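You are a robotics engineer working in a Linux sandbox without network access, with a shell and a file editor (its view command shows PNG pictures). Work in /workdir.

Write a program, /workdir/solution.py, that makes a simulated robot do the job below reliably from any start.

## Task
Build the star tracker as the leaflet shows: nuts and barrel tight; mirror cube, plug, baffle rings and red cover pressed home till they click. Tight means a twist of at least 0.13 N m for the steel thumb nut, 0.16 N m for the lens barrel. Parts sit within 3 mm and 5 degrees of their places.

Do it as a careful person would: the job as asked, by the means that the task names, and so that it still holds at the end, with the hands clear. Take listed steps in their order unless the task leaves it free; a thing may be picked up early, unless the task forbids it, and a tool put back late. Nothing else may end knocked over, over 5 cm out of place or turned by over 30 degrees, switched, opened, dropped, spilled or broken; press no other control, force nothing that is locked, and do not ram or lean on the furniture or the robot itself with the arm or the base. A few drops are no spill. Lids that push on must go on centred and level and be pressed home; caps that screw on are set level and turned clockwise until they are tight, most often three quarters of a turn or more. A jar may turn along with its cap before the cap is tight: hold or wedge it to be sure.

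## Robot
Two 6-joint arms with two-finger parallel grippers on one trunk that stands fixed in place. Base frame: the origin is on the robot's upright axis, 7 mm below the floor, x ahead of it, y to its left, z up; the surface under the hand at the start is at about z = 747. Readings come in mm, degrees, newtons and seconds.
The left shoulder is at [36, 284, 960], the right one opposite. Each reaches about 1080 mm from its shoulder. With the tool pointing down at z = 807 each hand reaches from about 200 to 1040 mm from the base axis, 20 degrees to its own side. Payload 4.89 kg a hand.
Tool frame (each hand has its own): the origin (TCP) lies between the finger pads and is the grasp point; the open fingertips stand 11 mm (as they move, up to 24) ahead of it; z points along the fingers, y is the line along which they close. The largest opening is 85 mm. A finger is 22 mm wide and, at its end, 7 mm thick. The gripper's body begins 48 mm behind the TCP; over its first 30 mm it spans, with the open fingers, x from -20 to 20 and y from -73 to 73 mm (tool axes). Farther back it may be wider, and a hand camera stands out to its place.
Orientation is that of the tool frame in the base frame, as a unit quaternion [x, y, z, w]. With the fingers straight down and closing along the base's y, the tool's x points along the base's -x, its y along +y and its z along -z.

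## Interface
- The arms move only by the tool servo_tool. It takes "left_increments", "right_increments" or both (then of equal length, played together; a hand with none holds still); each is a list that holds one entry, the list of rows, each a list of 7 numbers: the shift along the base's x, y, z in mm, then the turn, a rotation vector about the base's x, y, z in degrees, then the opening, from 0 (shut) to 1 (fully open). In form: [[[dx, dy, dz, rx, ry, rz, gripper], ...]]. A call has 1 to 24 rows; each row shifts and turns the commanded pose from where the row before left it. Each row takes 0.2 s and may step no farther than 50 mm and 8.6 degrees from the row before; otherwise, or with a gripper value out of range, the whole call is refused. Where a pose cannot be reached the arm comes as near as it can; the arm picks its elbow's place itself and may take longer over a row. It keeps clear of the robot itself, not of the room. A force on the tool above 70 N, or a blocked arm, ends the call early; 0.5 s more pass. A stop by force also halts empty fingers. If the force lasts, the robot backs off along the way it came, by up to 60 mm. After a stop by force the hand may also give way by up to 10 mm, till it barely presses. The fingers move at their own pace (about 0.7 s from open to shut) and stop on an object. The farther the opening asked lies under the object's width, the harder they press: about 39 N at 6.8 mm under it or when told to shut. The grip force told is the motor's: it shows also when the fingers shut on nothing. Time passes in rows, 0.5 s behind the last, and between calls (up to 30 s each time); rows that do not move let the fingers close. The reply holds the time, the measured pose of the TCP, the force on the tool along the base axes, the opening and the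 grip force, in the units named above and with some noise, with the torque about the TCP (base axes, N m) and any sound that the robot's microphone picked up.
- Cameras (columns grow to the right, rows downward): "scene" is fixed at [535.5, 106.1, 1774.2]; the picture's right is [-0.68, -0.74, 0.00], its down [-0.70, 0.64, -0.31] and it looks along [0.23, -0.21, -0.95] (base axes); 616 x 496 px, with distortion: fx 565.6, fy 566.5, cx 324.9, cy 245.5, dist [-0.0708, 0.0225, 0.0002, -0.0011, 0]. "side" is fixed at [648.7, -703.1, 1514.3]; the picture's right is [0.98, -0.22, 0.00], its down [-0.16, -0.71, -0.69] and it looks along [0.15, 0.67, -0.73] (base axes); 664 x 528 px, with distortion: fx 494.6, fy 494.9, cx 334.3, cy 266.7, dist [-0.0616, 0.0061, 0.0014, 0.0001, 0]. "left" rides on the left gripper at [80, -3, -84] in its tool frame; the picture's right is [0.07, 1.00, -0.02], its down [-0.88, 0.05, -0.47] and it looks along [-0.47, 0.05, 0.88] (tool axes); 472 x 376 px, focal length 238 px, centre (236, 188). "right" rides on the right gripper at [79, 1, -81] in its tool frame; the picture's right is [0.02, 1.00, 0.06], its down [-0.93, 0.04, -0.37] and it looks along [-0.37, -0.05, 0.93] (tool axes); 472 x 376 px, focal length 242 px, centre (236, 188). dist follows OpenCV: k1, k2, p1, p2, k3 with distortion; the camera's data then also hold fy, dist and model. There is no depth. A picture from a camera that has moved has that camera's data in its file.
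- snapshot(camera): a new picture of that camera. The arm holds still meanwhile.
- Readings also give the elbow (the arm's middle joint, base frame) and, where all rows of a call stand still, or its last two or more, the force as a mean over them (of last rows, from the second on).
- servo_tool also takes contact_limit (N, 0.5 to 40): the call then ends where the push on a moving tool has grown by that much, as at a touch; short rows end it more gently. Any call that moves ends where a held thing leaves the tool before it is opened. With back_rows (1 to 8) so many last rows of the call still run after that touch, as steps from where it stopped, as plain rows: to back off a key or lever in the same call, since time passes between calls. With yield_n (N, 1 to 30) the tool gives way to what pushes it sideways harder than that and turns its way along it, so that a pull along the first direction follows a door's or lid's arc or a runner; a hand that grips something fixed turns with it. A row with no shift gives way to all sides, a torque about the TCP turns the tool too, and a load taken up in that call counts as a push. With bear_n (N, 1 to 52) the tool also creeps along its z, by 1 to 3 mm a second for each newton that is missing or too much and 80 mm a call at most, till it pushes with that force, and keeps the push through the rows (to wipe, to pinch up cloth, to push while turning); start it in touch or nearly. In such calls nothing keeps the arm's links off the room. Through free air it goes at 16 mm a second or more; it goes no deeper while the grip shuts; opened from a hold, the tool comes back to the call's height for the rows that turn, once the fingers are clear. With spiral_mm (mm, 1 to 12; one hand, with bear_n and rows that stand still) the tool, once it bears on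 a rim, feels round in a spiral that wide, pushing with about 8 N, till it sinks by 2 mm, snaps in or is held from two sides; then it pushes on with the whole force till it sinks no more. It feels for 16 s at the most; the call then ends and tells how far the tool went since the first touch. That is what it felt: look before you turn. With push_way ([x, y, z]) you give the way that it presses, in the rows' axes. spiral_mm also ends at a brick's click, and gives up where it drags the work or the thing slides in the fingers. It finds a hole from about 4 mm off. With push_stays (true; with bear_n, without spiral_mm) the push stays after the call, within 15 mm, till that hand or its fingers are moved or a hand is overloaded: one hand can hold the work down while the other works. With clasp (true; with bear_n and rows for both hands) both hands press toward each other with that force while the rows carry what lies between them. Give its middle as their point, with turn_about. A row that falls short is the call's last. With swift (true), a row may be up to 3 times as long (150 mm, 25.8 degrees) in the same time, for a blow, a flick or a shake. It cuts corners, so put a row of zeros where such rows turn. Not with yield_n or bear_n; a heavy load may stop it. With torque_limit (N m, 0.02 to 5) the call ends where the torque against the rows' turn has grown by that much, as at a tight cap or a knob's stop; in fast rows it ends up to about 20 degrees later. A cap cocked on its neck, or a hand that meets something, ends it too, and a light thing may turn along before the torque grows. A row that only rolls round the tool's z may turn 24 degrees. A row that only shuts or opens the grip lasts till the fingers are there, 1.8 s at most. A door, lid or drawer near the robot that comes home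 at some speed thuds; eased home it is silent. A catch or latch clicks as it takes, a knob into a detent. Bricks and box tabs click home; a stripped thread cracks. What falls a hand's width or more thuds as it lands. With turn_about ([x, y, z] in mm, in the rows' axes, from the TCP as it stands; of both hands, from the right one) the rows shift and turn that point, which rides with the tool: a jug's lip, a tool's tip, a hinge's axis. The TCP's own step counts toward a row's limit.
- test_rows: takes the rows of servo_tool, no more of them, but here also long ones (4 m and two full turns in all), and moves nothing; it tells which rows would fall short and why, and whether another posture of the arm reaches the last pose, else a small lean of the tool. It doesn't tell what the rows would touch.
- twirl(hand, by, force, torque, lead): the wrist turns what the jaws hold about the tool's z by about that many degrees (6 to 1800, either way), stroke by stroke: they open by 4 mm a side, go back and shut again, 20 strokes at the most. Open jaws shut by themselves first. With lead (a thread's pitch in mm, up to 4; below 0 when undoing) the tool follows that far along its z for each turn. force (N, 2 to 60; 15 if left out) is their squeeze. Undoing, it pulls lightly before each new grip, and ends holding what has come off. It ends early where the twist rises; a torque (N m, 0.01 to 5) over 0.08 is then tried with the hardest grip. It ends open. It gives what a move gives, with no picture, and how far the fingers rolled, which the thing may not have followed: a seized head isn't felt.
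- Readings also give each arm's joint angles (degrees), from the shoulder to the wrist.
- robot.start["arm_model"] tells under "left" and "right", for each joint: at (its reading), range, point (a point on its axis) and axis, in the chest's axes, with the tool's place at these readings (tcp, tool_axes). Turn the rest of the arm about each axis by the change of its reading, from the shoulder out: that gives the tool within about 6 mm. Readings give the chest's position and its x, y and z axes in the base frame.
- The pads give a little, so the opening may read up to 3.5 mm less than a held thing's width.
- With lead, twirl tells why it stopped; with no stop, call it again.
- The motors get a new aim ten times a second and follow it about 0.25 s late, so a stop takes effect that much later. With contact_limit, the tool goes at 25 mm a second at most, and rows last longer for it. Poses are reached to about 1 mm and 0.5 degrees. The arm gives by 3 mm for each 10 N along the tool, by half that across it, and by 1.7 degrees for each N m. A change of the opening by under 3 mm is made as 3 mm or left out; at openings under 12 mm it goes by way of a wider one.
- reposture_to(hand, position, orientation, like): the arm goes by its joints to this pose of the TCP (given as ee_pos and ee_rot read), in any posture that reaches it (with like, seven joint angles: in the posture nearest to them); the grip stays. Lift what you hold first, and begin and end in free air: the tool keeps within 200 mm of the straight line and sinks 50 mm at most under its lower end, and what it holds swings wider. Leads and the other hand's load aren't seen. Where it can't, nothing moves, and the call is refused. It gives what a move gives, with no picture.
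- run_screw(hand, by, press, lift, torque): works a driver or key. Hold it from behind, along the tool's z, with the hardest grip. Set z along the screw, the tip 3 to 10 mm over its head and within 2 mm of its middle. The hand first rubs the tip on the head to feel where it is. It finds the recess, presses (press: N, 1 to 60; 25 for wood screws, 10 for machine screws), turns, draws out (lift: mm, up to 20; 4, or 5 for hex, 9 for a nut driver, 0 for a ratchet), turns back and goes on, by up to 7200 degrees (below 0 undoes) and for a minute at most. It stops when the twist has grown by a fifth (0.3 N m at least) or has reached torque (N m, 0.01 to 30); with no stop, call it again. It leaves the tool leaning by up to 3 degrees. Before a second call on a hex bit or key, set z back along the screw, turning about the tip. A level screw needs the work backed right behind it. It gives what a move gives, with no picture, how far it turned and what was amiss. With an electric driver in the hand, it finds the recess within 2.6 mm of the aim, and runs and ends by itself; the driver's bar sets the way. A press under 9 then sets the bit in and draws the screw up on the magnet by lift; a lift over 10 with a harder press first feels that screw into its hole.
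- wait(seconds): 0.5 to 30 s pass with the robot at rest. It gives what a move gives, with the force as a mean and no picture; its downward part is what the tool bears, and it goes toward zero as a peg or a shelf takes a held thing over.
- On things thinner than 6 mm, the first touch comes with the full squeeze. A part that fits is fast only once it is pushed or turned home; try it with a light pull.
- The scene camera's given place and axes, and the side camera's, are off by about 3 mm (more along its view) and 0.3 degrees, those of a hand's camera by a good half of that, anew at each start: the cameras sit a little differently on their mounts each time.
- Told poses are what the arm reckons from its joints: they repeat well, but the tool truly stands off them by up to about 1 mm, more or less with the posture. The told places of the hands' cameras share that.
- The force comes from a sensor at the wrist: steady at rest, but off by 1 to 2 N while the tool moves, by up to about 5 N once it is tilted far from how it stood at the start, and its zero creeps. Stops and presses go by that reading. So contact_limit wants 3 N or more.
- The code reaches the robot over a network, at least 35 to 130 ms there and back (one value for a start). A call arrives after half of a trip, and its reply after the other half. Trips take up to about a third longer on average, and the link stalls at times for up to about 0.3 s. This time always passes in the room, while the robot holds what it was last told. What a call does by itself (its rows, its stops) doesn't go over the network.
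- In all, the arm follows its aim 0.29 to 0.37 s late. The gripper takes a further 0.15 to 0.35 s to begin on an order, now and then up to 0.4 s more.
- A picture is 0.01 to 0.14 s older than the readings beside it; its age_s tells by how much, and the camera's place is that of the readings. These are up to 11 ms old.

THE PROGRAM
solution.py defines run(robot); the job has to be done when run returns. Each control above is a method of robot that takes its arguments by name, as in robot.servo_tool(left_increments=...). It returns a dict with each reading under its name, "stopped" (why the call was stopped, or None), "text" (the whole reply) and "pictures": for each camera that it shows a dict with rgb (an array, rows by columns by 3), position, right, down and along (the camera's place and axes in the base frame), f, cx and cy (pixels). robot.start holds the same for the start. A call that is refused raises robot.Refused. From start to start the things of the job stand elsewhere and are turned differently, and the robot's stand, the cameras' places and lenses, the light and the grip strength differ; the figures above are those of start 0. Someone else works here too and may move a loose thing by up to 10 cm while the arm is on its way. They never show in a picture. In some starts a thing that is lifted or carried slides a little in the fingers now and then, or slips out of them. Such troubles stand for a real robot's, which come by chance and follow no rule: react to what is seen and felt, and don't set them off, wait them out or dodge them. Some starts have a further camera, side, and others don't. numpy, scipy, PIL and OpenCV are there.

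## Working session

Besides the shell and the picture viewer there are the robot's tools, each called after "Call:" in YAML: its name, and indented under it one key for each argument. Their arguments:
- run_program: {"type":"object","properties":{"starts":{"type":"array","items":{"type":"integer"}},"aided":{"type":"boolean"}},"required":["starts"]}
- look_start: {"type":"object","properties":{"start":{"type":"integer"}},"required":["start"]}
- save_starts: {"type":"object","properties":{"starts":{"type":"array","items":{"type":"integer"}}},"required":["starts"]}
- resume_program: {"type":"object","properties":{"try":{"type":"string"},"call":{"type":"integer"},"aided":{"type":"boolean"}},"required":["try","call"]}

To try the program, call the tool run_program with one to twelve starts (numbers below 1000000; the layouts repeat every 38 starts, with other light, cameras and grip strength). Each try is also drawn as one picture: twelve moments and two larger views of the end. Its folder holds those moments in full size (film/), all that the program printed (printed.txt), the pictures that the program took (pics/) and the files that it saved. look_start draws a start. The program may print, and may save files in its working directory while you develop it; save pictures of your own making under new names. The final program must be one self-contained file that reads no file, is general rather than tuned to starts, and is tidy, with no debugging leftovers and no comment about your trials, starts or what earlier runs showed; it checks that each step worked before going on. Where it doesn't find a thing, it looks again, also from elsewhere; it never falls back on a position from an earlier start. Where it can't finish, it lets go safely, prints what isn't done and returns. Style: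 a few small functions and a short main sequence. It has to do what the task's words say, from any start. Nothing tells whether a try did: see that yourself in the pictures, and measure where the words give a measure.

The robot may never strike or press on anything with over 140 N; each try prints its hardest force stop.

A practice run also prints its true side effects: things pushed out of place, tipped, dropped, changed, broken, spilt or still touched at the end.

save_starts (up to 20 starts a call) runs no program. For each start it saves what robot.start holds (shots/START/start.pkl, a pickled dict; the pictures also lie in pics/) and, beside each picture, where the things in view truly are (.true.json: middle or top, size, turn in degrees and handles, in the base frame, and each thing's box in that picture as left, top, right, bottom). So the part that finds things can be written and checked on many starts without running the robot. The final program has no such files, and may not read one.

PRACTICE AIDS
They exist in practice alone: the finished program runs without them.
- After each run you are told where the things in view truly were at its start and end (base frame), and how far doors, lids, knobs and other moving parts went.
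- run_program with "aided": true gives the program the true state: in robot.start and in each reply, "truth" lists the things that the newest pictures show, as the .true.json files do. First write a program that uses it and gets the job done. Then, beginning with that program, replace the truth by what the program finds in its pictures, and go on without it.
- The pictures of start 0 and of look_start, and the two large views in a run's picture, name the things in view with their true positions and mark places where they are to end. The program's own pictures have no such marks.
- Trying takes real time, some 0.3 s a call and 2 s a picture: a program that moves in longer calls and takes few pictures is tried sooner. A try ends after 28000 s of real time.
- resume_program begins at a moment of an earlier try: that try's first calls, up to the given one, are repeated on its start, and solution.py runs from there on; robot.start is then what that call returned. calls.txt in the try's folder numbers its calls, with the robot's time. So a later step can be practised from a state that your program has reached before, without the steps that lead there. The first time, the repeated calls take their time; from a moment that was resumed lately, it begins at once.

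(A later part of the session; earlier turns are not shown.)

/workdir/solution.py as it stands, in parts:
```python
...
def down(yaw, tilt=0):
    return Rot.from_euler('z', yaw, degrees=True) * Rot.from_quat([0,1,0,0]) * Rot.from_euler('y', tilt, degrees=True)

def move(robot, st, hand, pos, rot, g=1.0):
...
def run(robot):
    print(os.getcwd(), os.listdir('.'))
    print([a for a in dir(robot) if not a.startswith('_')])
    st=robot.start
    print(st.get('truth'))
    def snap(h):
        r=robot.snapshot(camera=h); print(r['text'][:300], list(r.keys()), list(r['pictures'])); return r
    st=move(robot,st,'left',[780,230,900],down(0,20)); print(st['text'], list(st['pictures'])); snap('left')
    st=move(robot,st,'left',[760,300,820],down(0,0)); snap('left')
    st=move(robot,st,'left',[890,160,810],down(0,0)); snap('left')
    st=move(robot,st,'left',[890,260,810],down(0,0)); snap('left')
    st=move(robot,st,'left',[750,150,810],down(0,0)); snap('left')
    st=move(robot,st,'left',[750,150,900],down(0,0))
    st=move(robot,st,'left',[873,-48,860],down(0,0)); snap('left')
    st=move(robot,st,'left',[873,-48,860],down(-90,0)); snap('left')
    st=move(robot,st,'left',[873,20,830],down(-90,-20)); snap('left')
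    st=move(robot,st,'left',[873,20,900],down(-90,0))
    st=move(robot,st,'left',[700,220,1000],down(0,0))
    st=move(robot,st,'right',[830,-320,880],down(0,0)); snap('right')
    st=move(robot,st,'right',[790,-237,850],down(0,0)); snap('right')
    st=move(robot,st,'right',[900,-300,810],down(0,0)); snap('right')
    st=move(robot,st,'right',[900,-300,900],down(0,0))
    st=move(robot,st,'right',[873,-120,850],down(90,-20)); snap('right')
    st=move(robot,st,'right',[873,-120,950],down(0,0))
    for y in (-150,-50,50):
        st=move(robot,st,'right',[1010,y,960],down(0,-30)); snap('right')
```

View /workdir/v/b0.png

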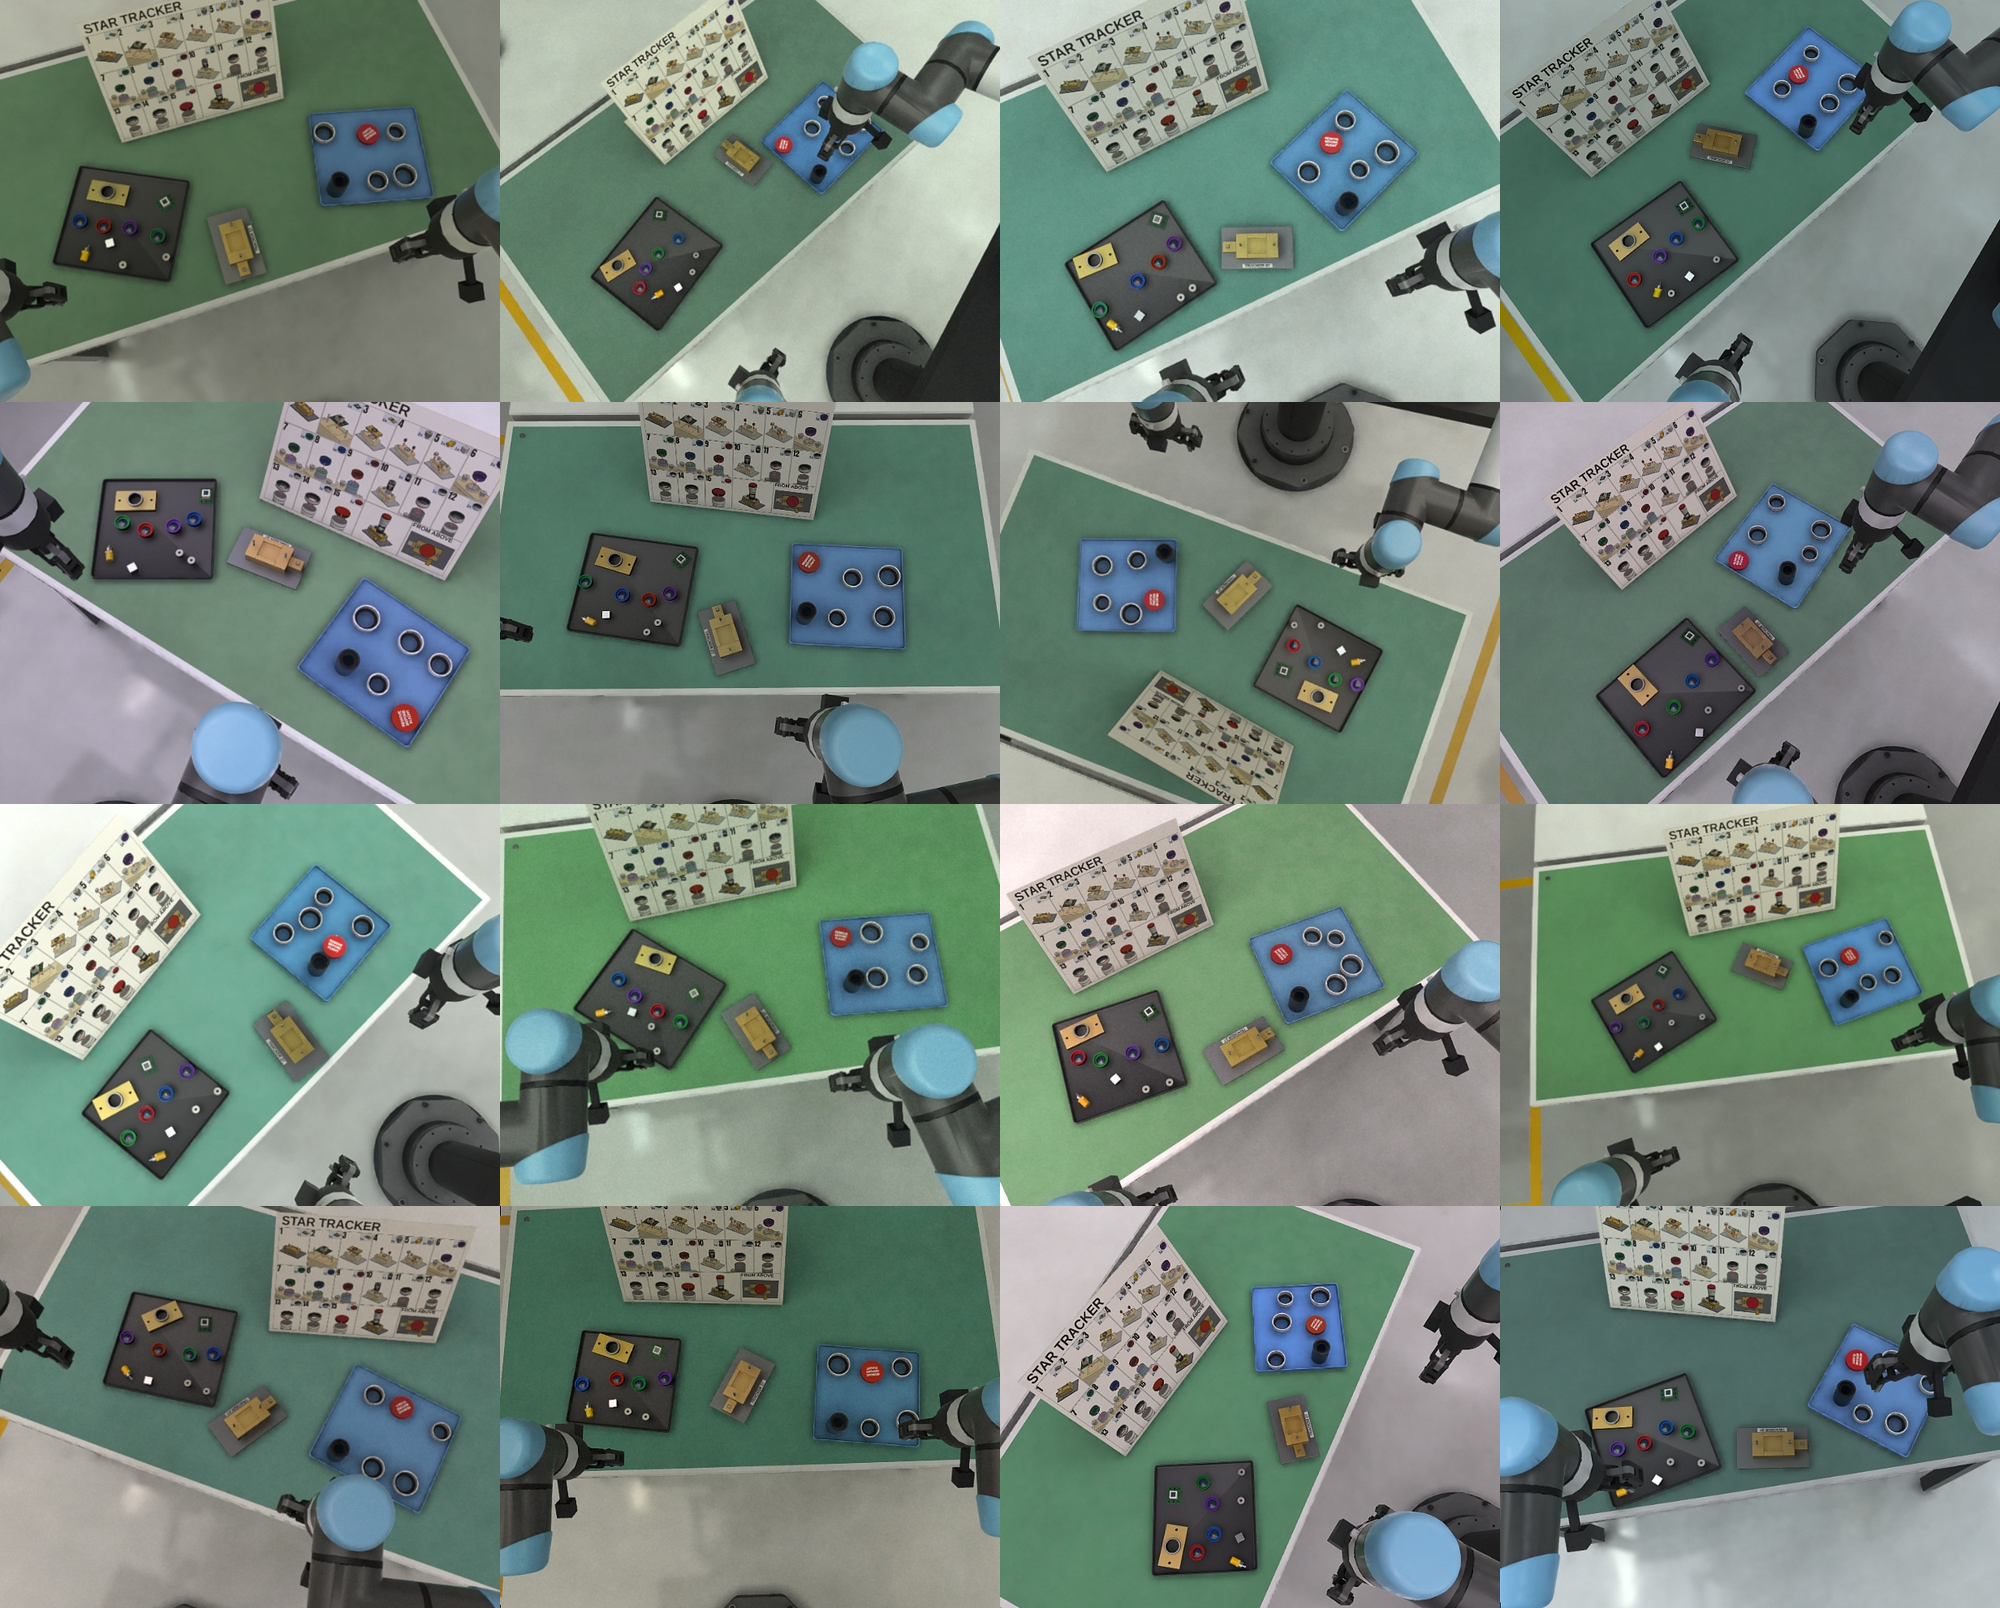

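View /workdir/v/b1.png

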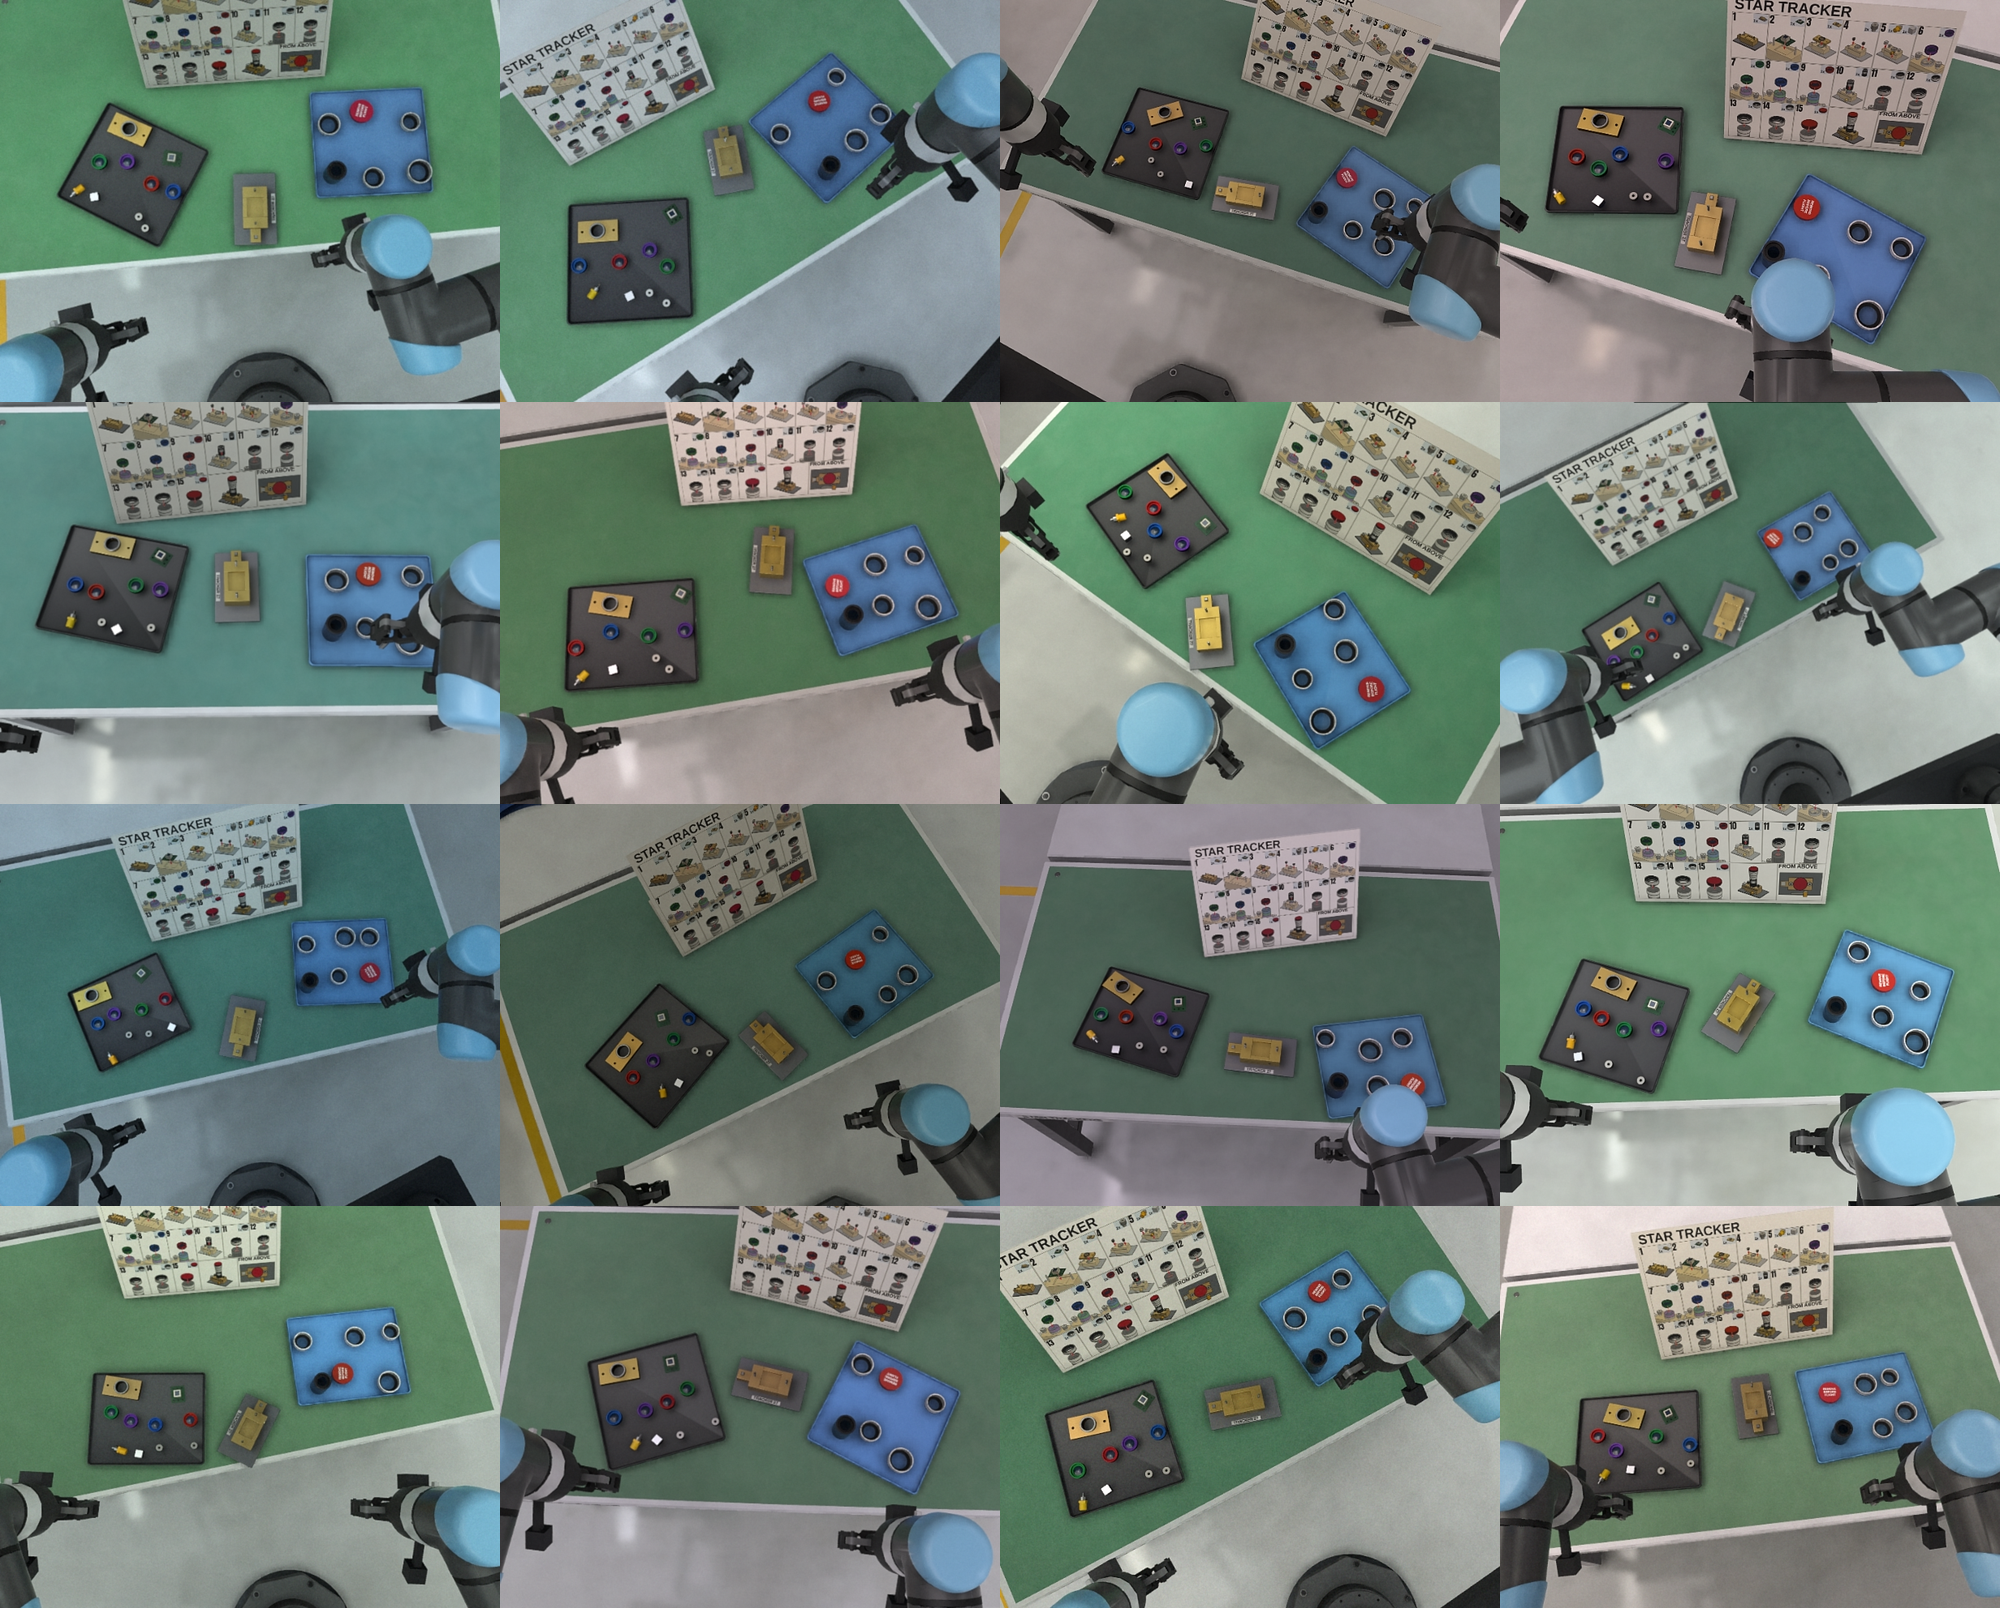

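```bash
cd /workdir; cat > cam.py <<'E'
import numpy as np, cv2, json, pickle
from PIL import Image
def load(path):
    c=json.load(open(path.replace('.png','.json')))
    c['rgb']=np.array(Image.open(path).convert('RGB'))
    for k in('position','right','down','along'): c[k]=np.array(c[k])
    return c
def K(c): return np.array([[c['f'],0,c['cx']],[0,c.get('fy',c['f']),c['cy']],[0,0,1.]])
def A(c): return np.array([c['right'],c['down'],c['along']])
def ray(c,uv):
    uv=np.array(uv,float).reshape(-1,1,2)
    n=cv2.undistortPoints(uv,K(c),np.array(c.get('dist',[0]*5),float)).reshape(-1,2)
    d=np.c_[n,np.ones(len(n))]@A(c)
    return d/np.linalg.norm(d,axis=1)[:,None]
def onz(c,uv,z):
    d=ray(c,uv); return c['position']+d*((z-c['position'][2])/d[:,2])[:,None]
def tri(pairs):
    M=np.zeros((3,3));b=np.zeros(3)
    for c,uv in pairs:
        d=ray(c,uv)[0];P=np.eye(3)-np.outer(d,d);M+=P;b+=P@c['position']
    return np.linalg.solve(M,b)
def proj(c,P):
    q=(np.asarray(P,float)-c['position'])@A(c).T
    x=q[...,0]/q[...,2];y=q[...,1]/q[...,2]
    k1,k2,p1,p2,k3=c.get('dist',[0]*5); r=x*x+y*y; g=1+k1*r+k2*r*r+k3*r**3
    xd=x*g+2*p1*x*y+p2*(r+2*x*x); yd=y*g+p1*(r+2*y*y)+2*p2*x*y
    return np.stack([c['f']*xd+c['cx'],c.get('fy',c['f'])*yd+c['cy']],-1)
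def montage(ims,cols,out,scale=1):
    ims=[Image.open(i).convert('RGB') if isinstance(i,str) else (Image.fromarray(i) if isinstance(i,np.ndarray) else i) for i in ims]
    ims=[i.resize((int(i.width*scale),int(i.height*scale)),Image.LANCZOS) for i in ims]
    w=max(i.width for i in ims);h=max(i.height for i in ims)
    W=Image.new('RGB',(w*cols,h*((len(ims)+cols-1)//cols)))
    for k,i in enumerate(ims): W.paste(i,(w*(k%cols),h*(k//cols)))
    W.save(out)
E
python3 - <<'E'
from cam import *
s=load('shots/0/pics/000_scene.png'); d=load('shots/0/pics/000_side.png')
print(onz(s,[[126,254],[292,109]],747))
print(tri([(s,[2,129]),(d,[487,91])]))
E
```

```text
[[1030.51396634  169.37515305  747.        ]
 [1052.36743054 -275.15280199  747.        ]]
[1183.28377274  176.64968846 1024.64092421]
```

```bash
cd /workdir; python3 - <<'E'
s=open('solution.py').read()
i=s.index("    for y in (-150")
s=s[:i]+'''    R=down(0,-38)
    n=np.array([-0.87,0,0.48])
    for (x,z),ys in (((1140,935),(-180,-60,60)),((1085,830),(80,-60,-180))):
      for y in ys:
        cam=np.array([x-0.05*y,y,z])+n*150
        st=move(robot,st,'right',cam-R.apply([79,1,-81]),R); snap('right')
'''
open('solution.py','w').write(s)
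E
```

```text
(no output)
```

Call:
run_program:
  starts: [0]
  aided: true

```text
start 0: the program ran to its end; ended at 43 s after 41 calls; force stops 0; side effects: none; picture: runs/003_start0/film.png
truly, at the start (base frame, mm): tracker housing middle [873.0, -48.0, 778.0], turned 2.0 degrees; detector board middle [875.0, 157.0, 758.0], turned -159.0 degrees; lens mount middle [881.0, 260.0, 761.0], turned -109.0 degrees; purple lens cell middle [796.0, 279.0, 759.0], turned 7.0 degrees; green lens cell middle [820.0, 186.0, 759.0], turned -91.0 degrees; blue lens cell middle [790.0, 110.0, 759.0], turned -172.0 degrees; red lens cell middle [837.0, 322.0, 759.0], turned -151.0 degrees; steel thumb nut middle [743.0, 111.0, 760.0], turned -76.0 degrees; steel thumb nut middle [735.0, 177.0, 760.0], turned 23.0 degrees; lens barrel middle [770.0, -237.0, 780.0], turned -139.0 degrees; smallest baffle ring middle [901.0, -386.0, 762.0], turned 124.0 degrees; small baffle ring middle [773.0, -338.0, 762.0], turned 128.0 degrees; large baffle ring middle [806.0, -403.0, 762.0], turned -160.0 degrees; largest baffle ring middle [890.0, -322.0, 762.0], turned -169.0 degrees; baffle cover middle [880.0, -233.0, 759.0], turned -96.0 degrees; mirror cube middle [746.0, 246.0, 760.0], turned 170.0 degrees
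truly, at the end (base frame, mm): tracker housing middle [873.0, -48.0, 778.0], turned 2.0 degrees; detector board middle [875.0, 157.0, 758.0], turned -159.0 degrees; lens mount middle [881.0, 260.0, 761.0], turned -109.0 degrees; purple lens cell middle [796.0, 279.0, 759.0], turned 7.0 degrees; green lens cell middle [820.0, 186.0, 759.0], turned -91.0 degrees; blue lens cell middle [790.0, 110.0, 759.0], turned -172.0 degrees; red lens cell middle [837.0, 322.0, 759.0], turned -151.0 degrees; steel thumb nut middle [743.0, 111.0, 760.0], turned -76.0 degrees; steel thumb nut middle [735.0, 177.0, 760.0], turned 23.0 degrees; lens barrel middle [770.0, -237.0, 780.0], turned -139.0 degrees; smallest baffle ring middle [901.0, -386.0, 762.0], turned 124.0 degrees; small baffle ring middle [773.0, -338.0, 762.0], turned 128.0 degrees; large baffle ring middle [806.0, -403.0, 762.0], turned -160.0 degrees; largest baffle ring middle [890.0, -322.0, 762.0], turned -169.0 degrees; baffle cover middle [880.0, -233.0, 759.0], turned -96.0 degrees; mirror cube middle [746.0, 246.0, 760.0], turned 170.0 degrees
1.0, -414.1, 1378.9]
left joints allow a turn about the tool's z of: [170.0, -170.0]
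chest position: [-0.0, -0.0, 959.9]
chest axes: [[1.0, 0.0, 0.0], [0.0, 1.0, 0.0], [0.0, 0.0, 1.0]] []
taken ['stopped', 'text', 'taken', 'truth', 'pictures'] ['left']
None [759.5, 299.9, 819.5] [760, 300, 820]
taken ['stopped', 'text', 'taken', 'truth', 'pictures'] ['left']
None [890.0, 160.0, 809.7] [890, 160, 810]
taken ['stopped', 'text', 'taken', 'truth', 'pictures'] ['left']
None [890.4, 259.8, 810.2] [890, 260, 810]
taken ['stopped', 'text', 'taken', 'truth', 'pictures'] ['left']
None [749.5, 150.2, 809.7] [750, 150, 810]
taken ['stopped', 'text', 'taken', 'truth', 'pictures'] ['left']
None [750.2, 149.4, 900.2] [750, 150, 900]
None [859.0, -25.5, 864.1] [873, -48, 860]
taken ['stopped', 'text', 'taken', 'truth', 'pictures'] ['left']
None [858.7, -28.0, 862.8] [873, -48, 860]
taken ['stopped', 'text', 'taken', 'truth', 'pictures'] ['left']
None [873.3, 19.7, 830.1] [873, 20, 830]
taken ['stopped', 'text', 'taken', 'truth', 'pictures'] ['left']
None [872.8, 20.2, 899.8] [873, 20, 900]
None [699.8, 220.7, 1000.7] [700, 220, 1000]
None [829.3, -320.3, 879.3] [830, -320, 880]
taken ['stopped', 'text', 'taken', 'truth', 'pictures'] ['right']
None [790.4, -236.5, 850.3] [790, -237, 850]
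taken ['stopped', 'text', 'taken', 'truth', 'pictures'] ['right']
None [899.8, -300.7, 810.3] [900, -300, 810]
taken ['stopped', 'text', 'taken', 'truth', 'pictures'] ['right']
None [900.0, -299.9, 899.7] [900, -300, 900]
None [873.4, -120.0, 850.7] [873, -120, 850]
taken ['stopped', 'text', 'taken', 'truth', 'pictures'] ['right']
None [873.7, -119.7, 949.6] [873, -120, 950]
None [978.9, -146.3, 967.7] [1130.62142904 -181.          991.80838551]
taken ['stopped', 'text', 'taken', 'truth', 'pictures'] ['right']
None [982.2, -144.0, 967.6] [1124.62142904  -61.          991.80838551]
taken ['stopped', 'text', 'taken', 'truth', 'pictures'] ['right']
None [984.0, -140.4, 967.5] [1118.62142904   59.          991.80838551]
taken ['stopped', 'text', 'taken', 'truth', 'pictures'] ['right']
None [988.5, -122.0, 961.1] [1062.62142904   79.          886.80838551]
taken ['stopped', 'text', 'taken', 'truth', 'pictures'] ['right']
None [1006.7, -107.8, 941.8] [1069.62142904  -61.          886.80838551]
taken ['stopped', 'text', 'taken', 'truth', 'pictures'] ['right']
None [1076.2, -181.0, 887.0] [1075.62142904 -181.          886.80838551]
taken ['stopped', 'text', 'taken', 'truth', 'pictures'] ['right']
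```

```bash
cd /workdir; ls runs/003_start0 runs/003_start0/*/; head -c 1500 runs/003_start0/printed.txt; echo; echo ...; grep -n -A24 "^None \[7[78]" runs/003_start0/printed.txt | head -30 | cut -c1-300; head -5 runs/003_start0/calls.txt | cut -c1-300; python3 -c "
from cam import *
import glob
f=sorted(glob.glob('runs/003_start0/pics/*.png'))
f=[x for x in f if '/000_' not in x]
montage(f[:4],2,'v/a.png',2); montage(f[4:8],2,'v/b.png',2); montage(f[8:12],2,'v/c.png',2); montage([f[12],f[15],f[16],f[17]],2,'v/d.png',2)
"
```

```text
runs/003_start0:
calls.txt
film
film.png
pics
printed.txt
solution.py

runs/003_start0/film/:
00_0s.png
01_6s.png
02_6s.png
03_13s.png
04_19s.png
05_24s.png
06_24s.png
07_32s.png
08_38s.png
09_43s.png
10_43s.png
11_43s.png

runs/003_start0/pics/:
000_left.json
000_left.png
000_right.json
000_right.png
000_scene.json
000_scene.png
000_side.json
000_side.png
002_left.json
002_left.png
004_left.json
004_left.png
007_left.json
007_left.png
009_left.json
009_left.png
011_left.json
011_left.png
015_left.json
015_left.png
017_left.json
017_left.png
019_left.json
019_left.png
025_right.json
025_right.png
027_right.json
027_right.png
029_right.json
029_right.png
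033_right.json
033_right.png
036_right.json
036_right.png
039_right.json
039_right.png
041_right.json
041_right.png
043_right.json
043_right.png
045_right.json
045_right.png
048_right.json
048_right.png
/workdir/runs/003_start0 ['.link', 'solution.py', 'printed.txt', 'pics']
['Refused', 'start']
[{'name': 'tracker housing', 'centre': [873.0, -48.0, 778.0], 'size': [159.0, 94.0, 62.0], 'yaw': 2.0, 'tilt': 0, 'foot_top_z': [747.0, 809.0]}, {'name': 'detector board', 'centre': [875.0, 157.0, 758.0], 'size': [41.0, 34.0, 13.0], 'yaw': -159.0, 'tilt': 0, 'foot_top_z': [751.0, 764.0]}, {'name': 'lens mount', 'centre': [881.0, 260.0, 761.0], 'size': [90.0, 49.0, 19.0], 'yaw': -109.0, 'tilt': 0, 'foot_top_z': [751.0, 770.0]}, {'name': 'purple lens cell', 'centre': [796.0, 279.0, 759.0], 'size': [34.0, 34.0, 15.0], 'yaw': 7.0, 'tilt': 0, 'foot_top_z': [751.0, 766.0]}, {'name': 'green lens cell', 'centre': [820.0, 186.0, 759.0], 'size': [34.0, 34.0, 15.0], 'yaw': -91.0, 'tilt': 0, 'foot_top_z': [751.0, 766.0]}, {'name': 'blue lens cell', 'centre': [790.0, 110.0, 759.0], 'size': [34.0, 34.0, 15.0], 'yaw': -172.0, 'tilt': 0, 'foot_top_z': [751.0, 766.0]}, {'name': 'red lens cell', 'centre': [837.0, 322.0, 759.0], 'size': [34.0, 34.0, 15.0], 'yaw': -151.0, 'tilt': 0, 'foot_top_z': [751.0, 766.0]}, {'name': 'steel thumb nut', 'centre': [743.0, 111.0, 760.0], 'size': [17.0, 17.0, 18.0], 'yaw': -76.0, 'tilt': 0, 'foot_top_z': [751.0, 769.0]}, {'name': 'steel thumb nut', 'centre': [735.0, 177.0, 760.0], 'size': [17.0, 17.0, 18.0], 'yaw': 23.0, 'tilt': 0, 'foot_top_z': [751.0, 769.0]}, {'name': 'lens barrel', 'centre': [770.0, -237.0, 780.0], 'size': [42.0, 42.0, 58.0], 'yaw': -139.0, 'tilt':
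...
4:None [780.7, 230.4, 900.6] [780, 230, 900]
5-clock: 2.4
6-left_ee_pos: [780.7, 230.4, 900.6]
7-left_ee_rot: [0.001, 0.985, 0.0, -0.175]
8-left_ft_force: [0.5, 1.2, -0.1]
9-left_ft_torque: [-0.17, 0.03, 0.04]
10-left_grip_width: 85.1
11-left_gripper_force: 0.0
12-left_joint angles: [4.0, 51.8, 0.0, 47.1, 78.8, 88.7, 3.6]
13-left_elbow: [393.1, 390.0, 1223.0]
14-right_ee_pos: [615.4, -290.8, 1056.9]
15-right_ee_rot: [0.0, 1.0, 0.0, 0.0]
16-right_ft_force: [-0.3, -0.1, -0.3]
17-right_ft_torque: [0.01, -0.04, 0.0]
18-right_grip_width: 85.1
19-right_gripper_force: 0.1
20-right_joint angles: [-0.5, 9.6, 0.0, 92.2, 101.8, 90.0, -0.5]
21-right_elbow: [131.0, -414.1, 1378.9]
22-left joints allow a turn about the tool's z of: [170.0, -170.0]
23-chest position: [-0.0, -0.0, 959.9]
24-chest axes: [[1.0, 0.0, 0.0], [0.0, 1.0, 0.0], [0.0, 0.0, 1.0]] []
25-taken ['stopped', 'text', 'taken', 'truth', 'pictures'] ['left']
26-None [759.5, 299.9, 819.5] [760, 300, 820]
27-taken ['stopped', 'text', 'taken', 'truth', 'pictures'] ['left']
28-None [890.0, 160.0, 809.7] [890, 160, 810]
1 2.4 s servo_tool
2 2.5 s snapshot
3 3.9 s servo_tool
4 4.0 s snapshot
5 5.8 s servo_tool
```

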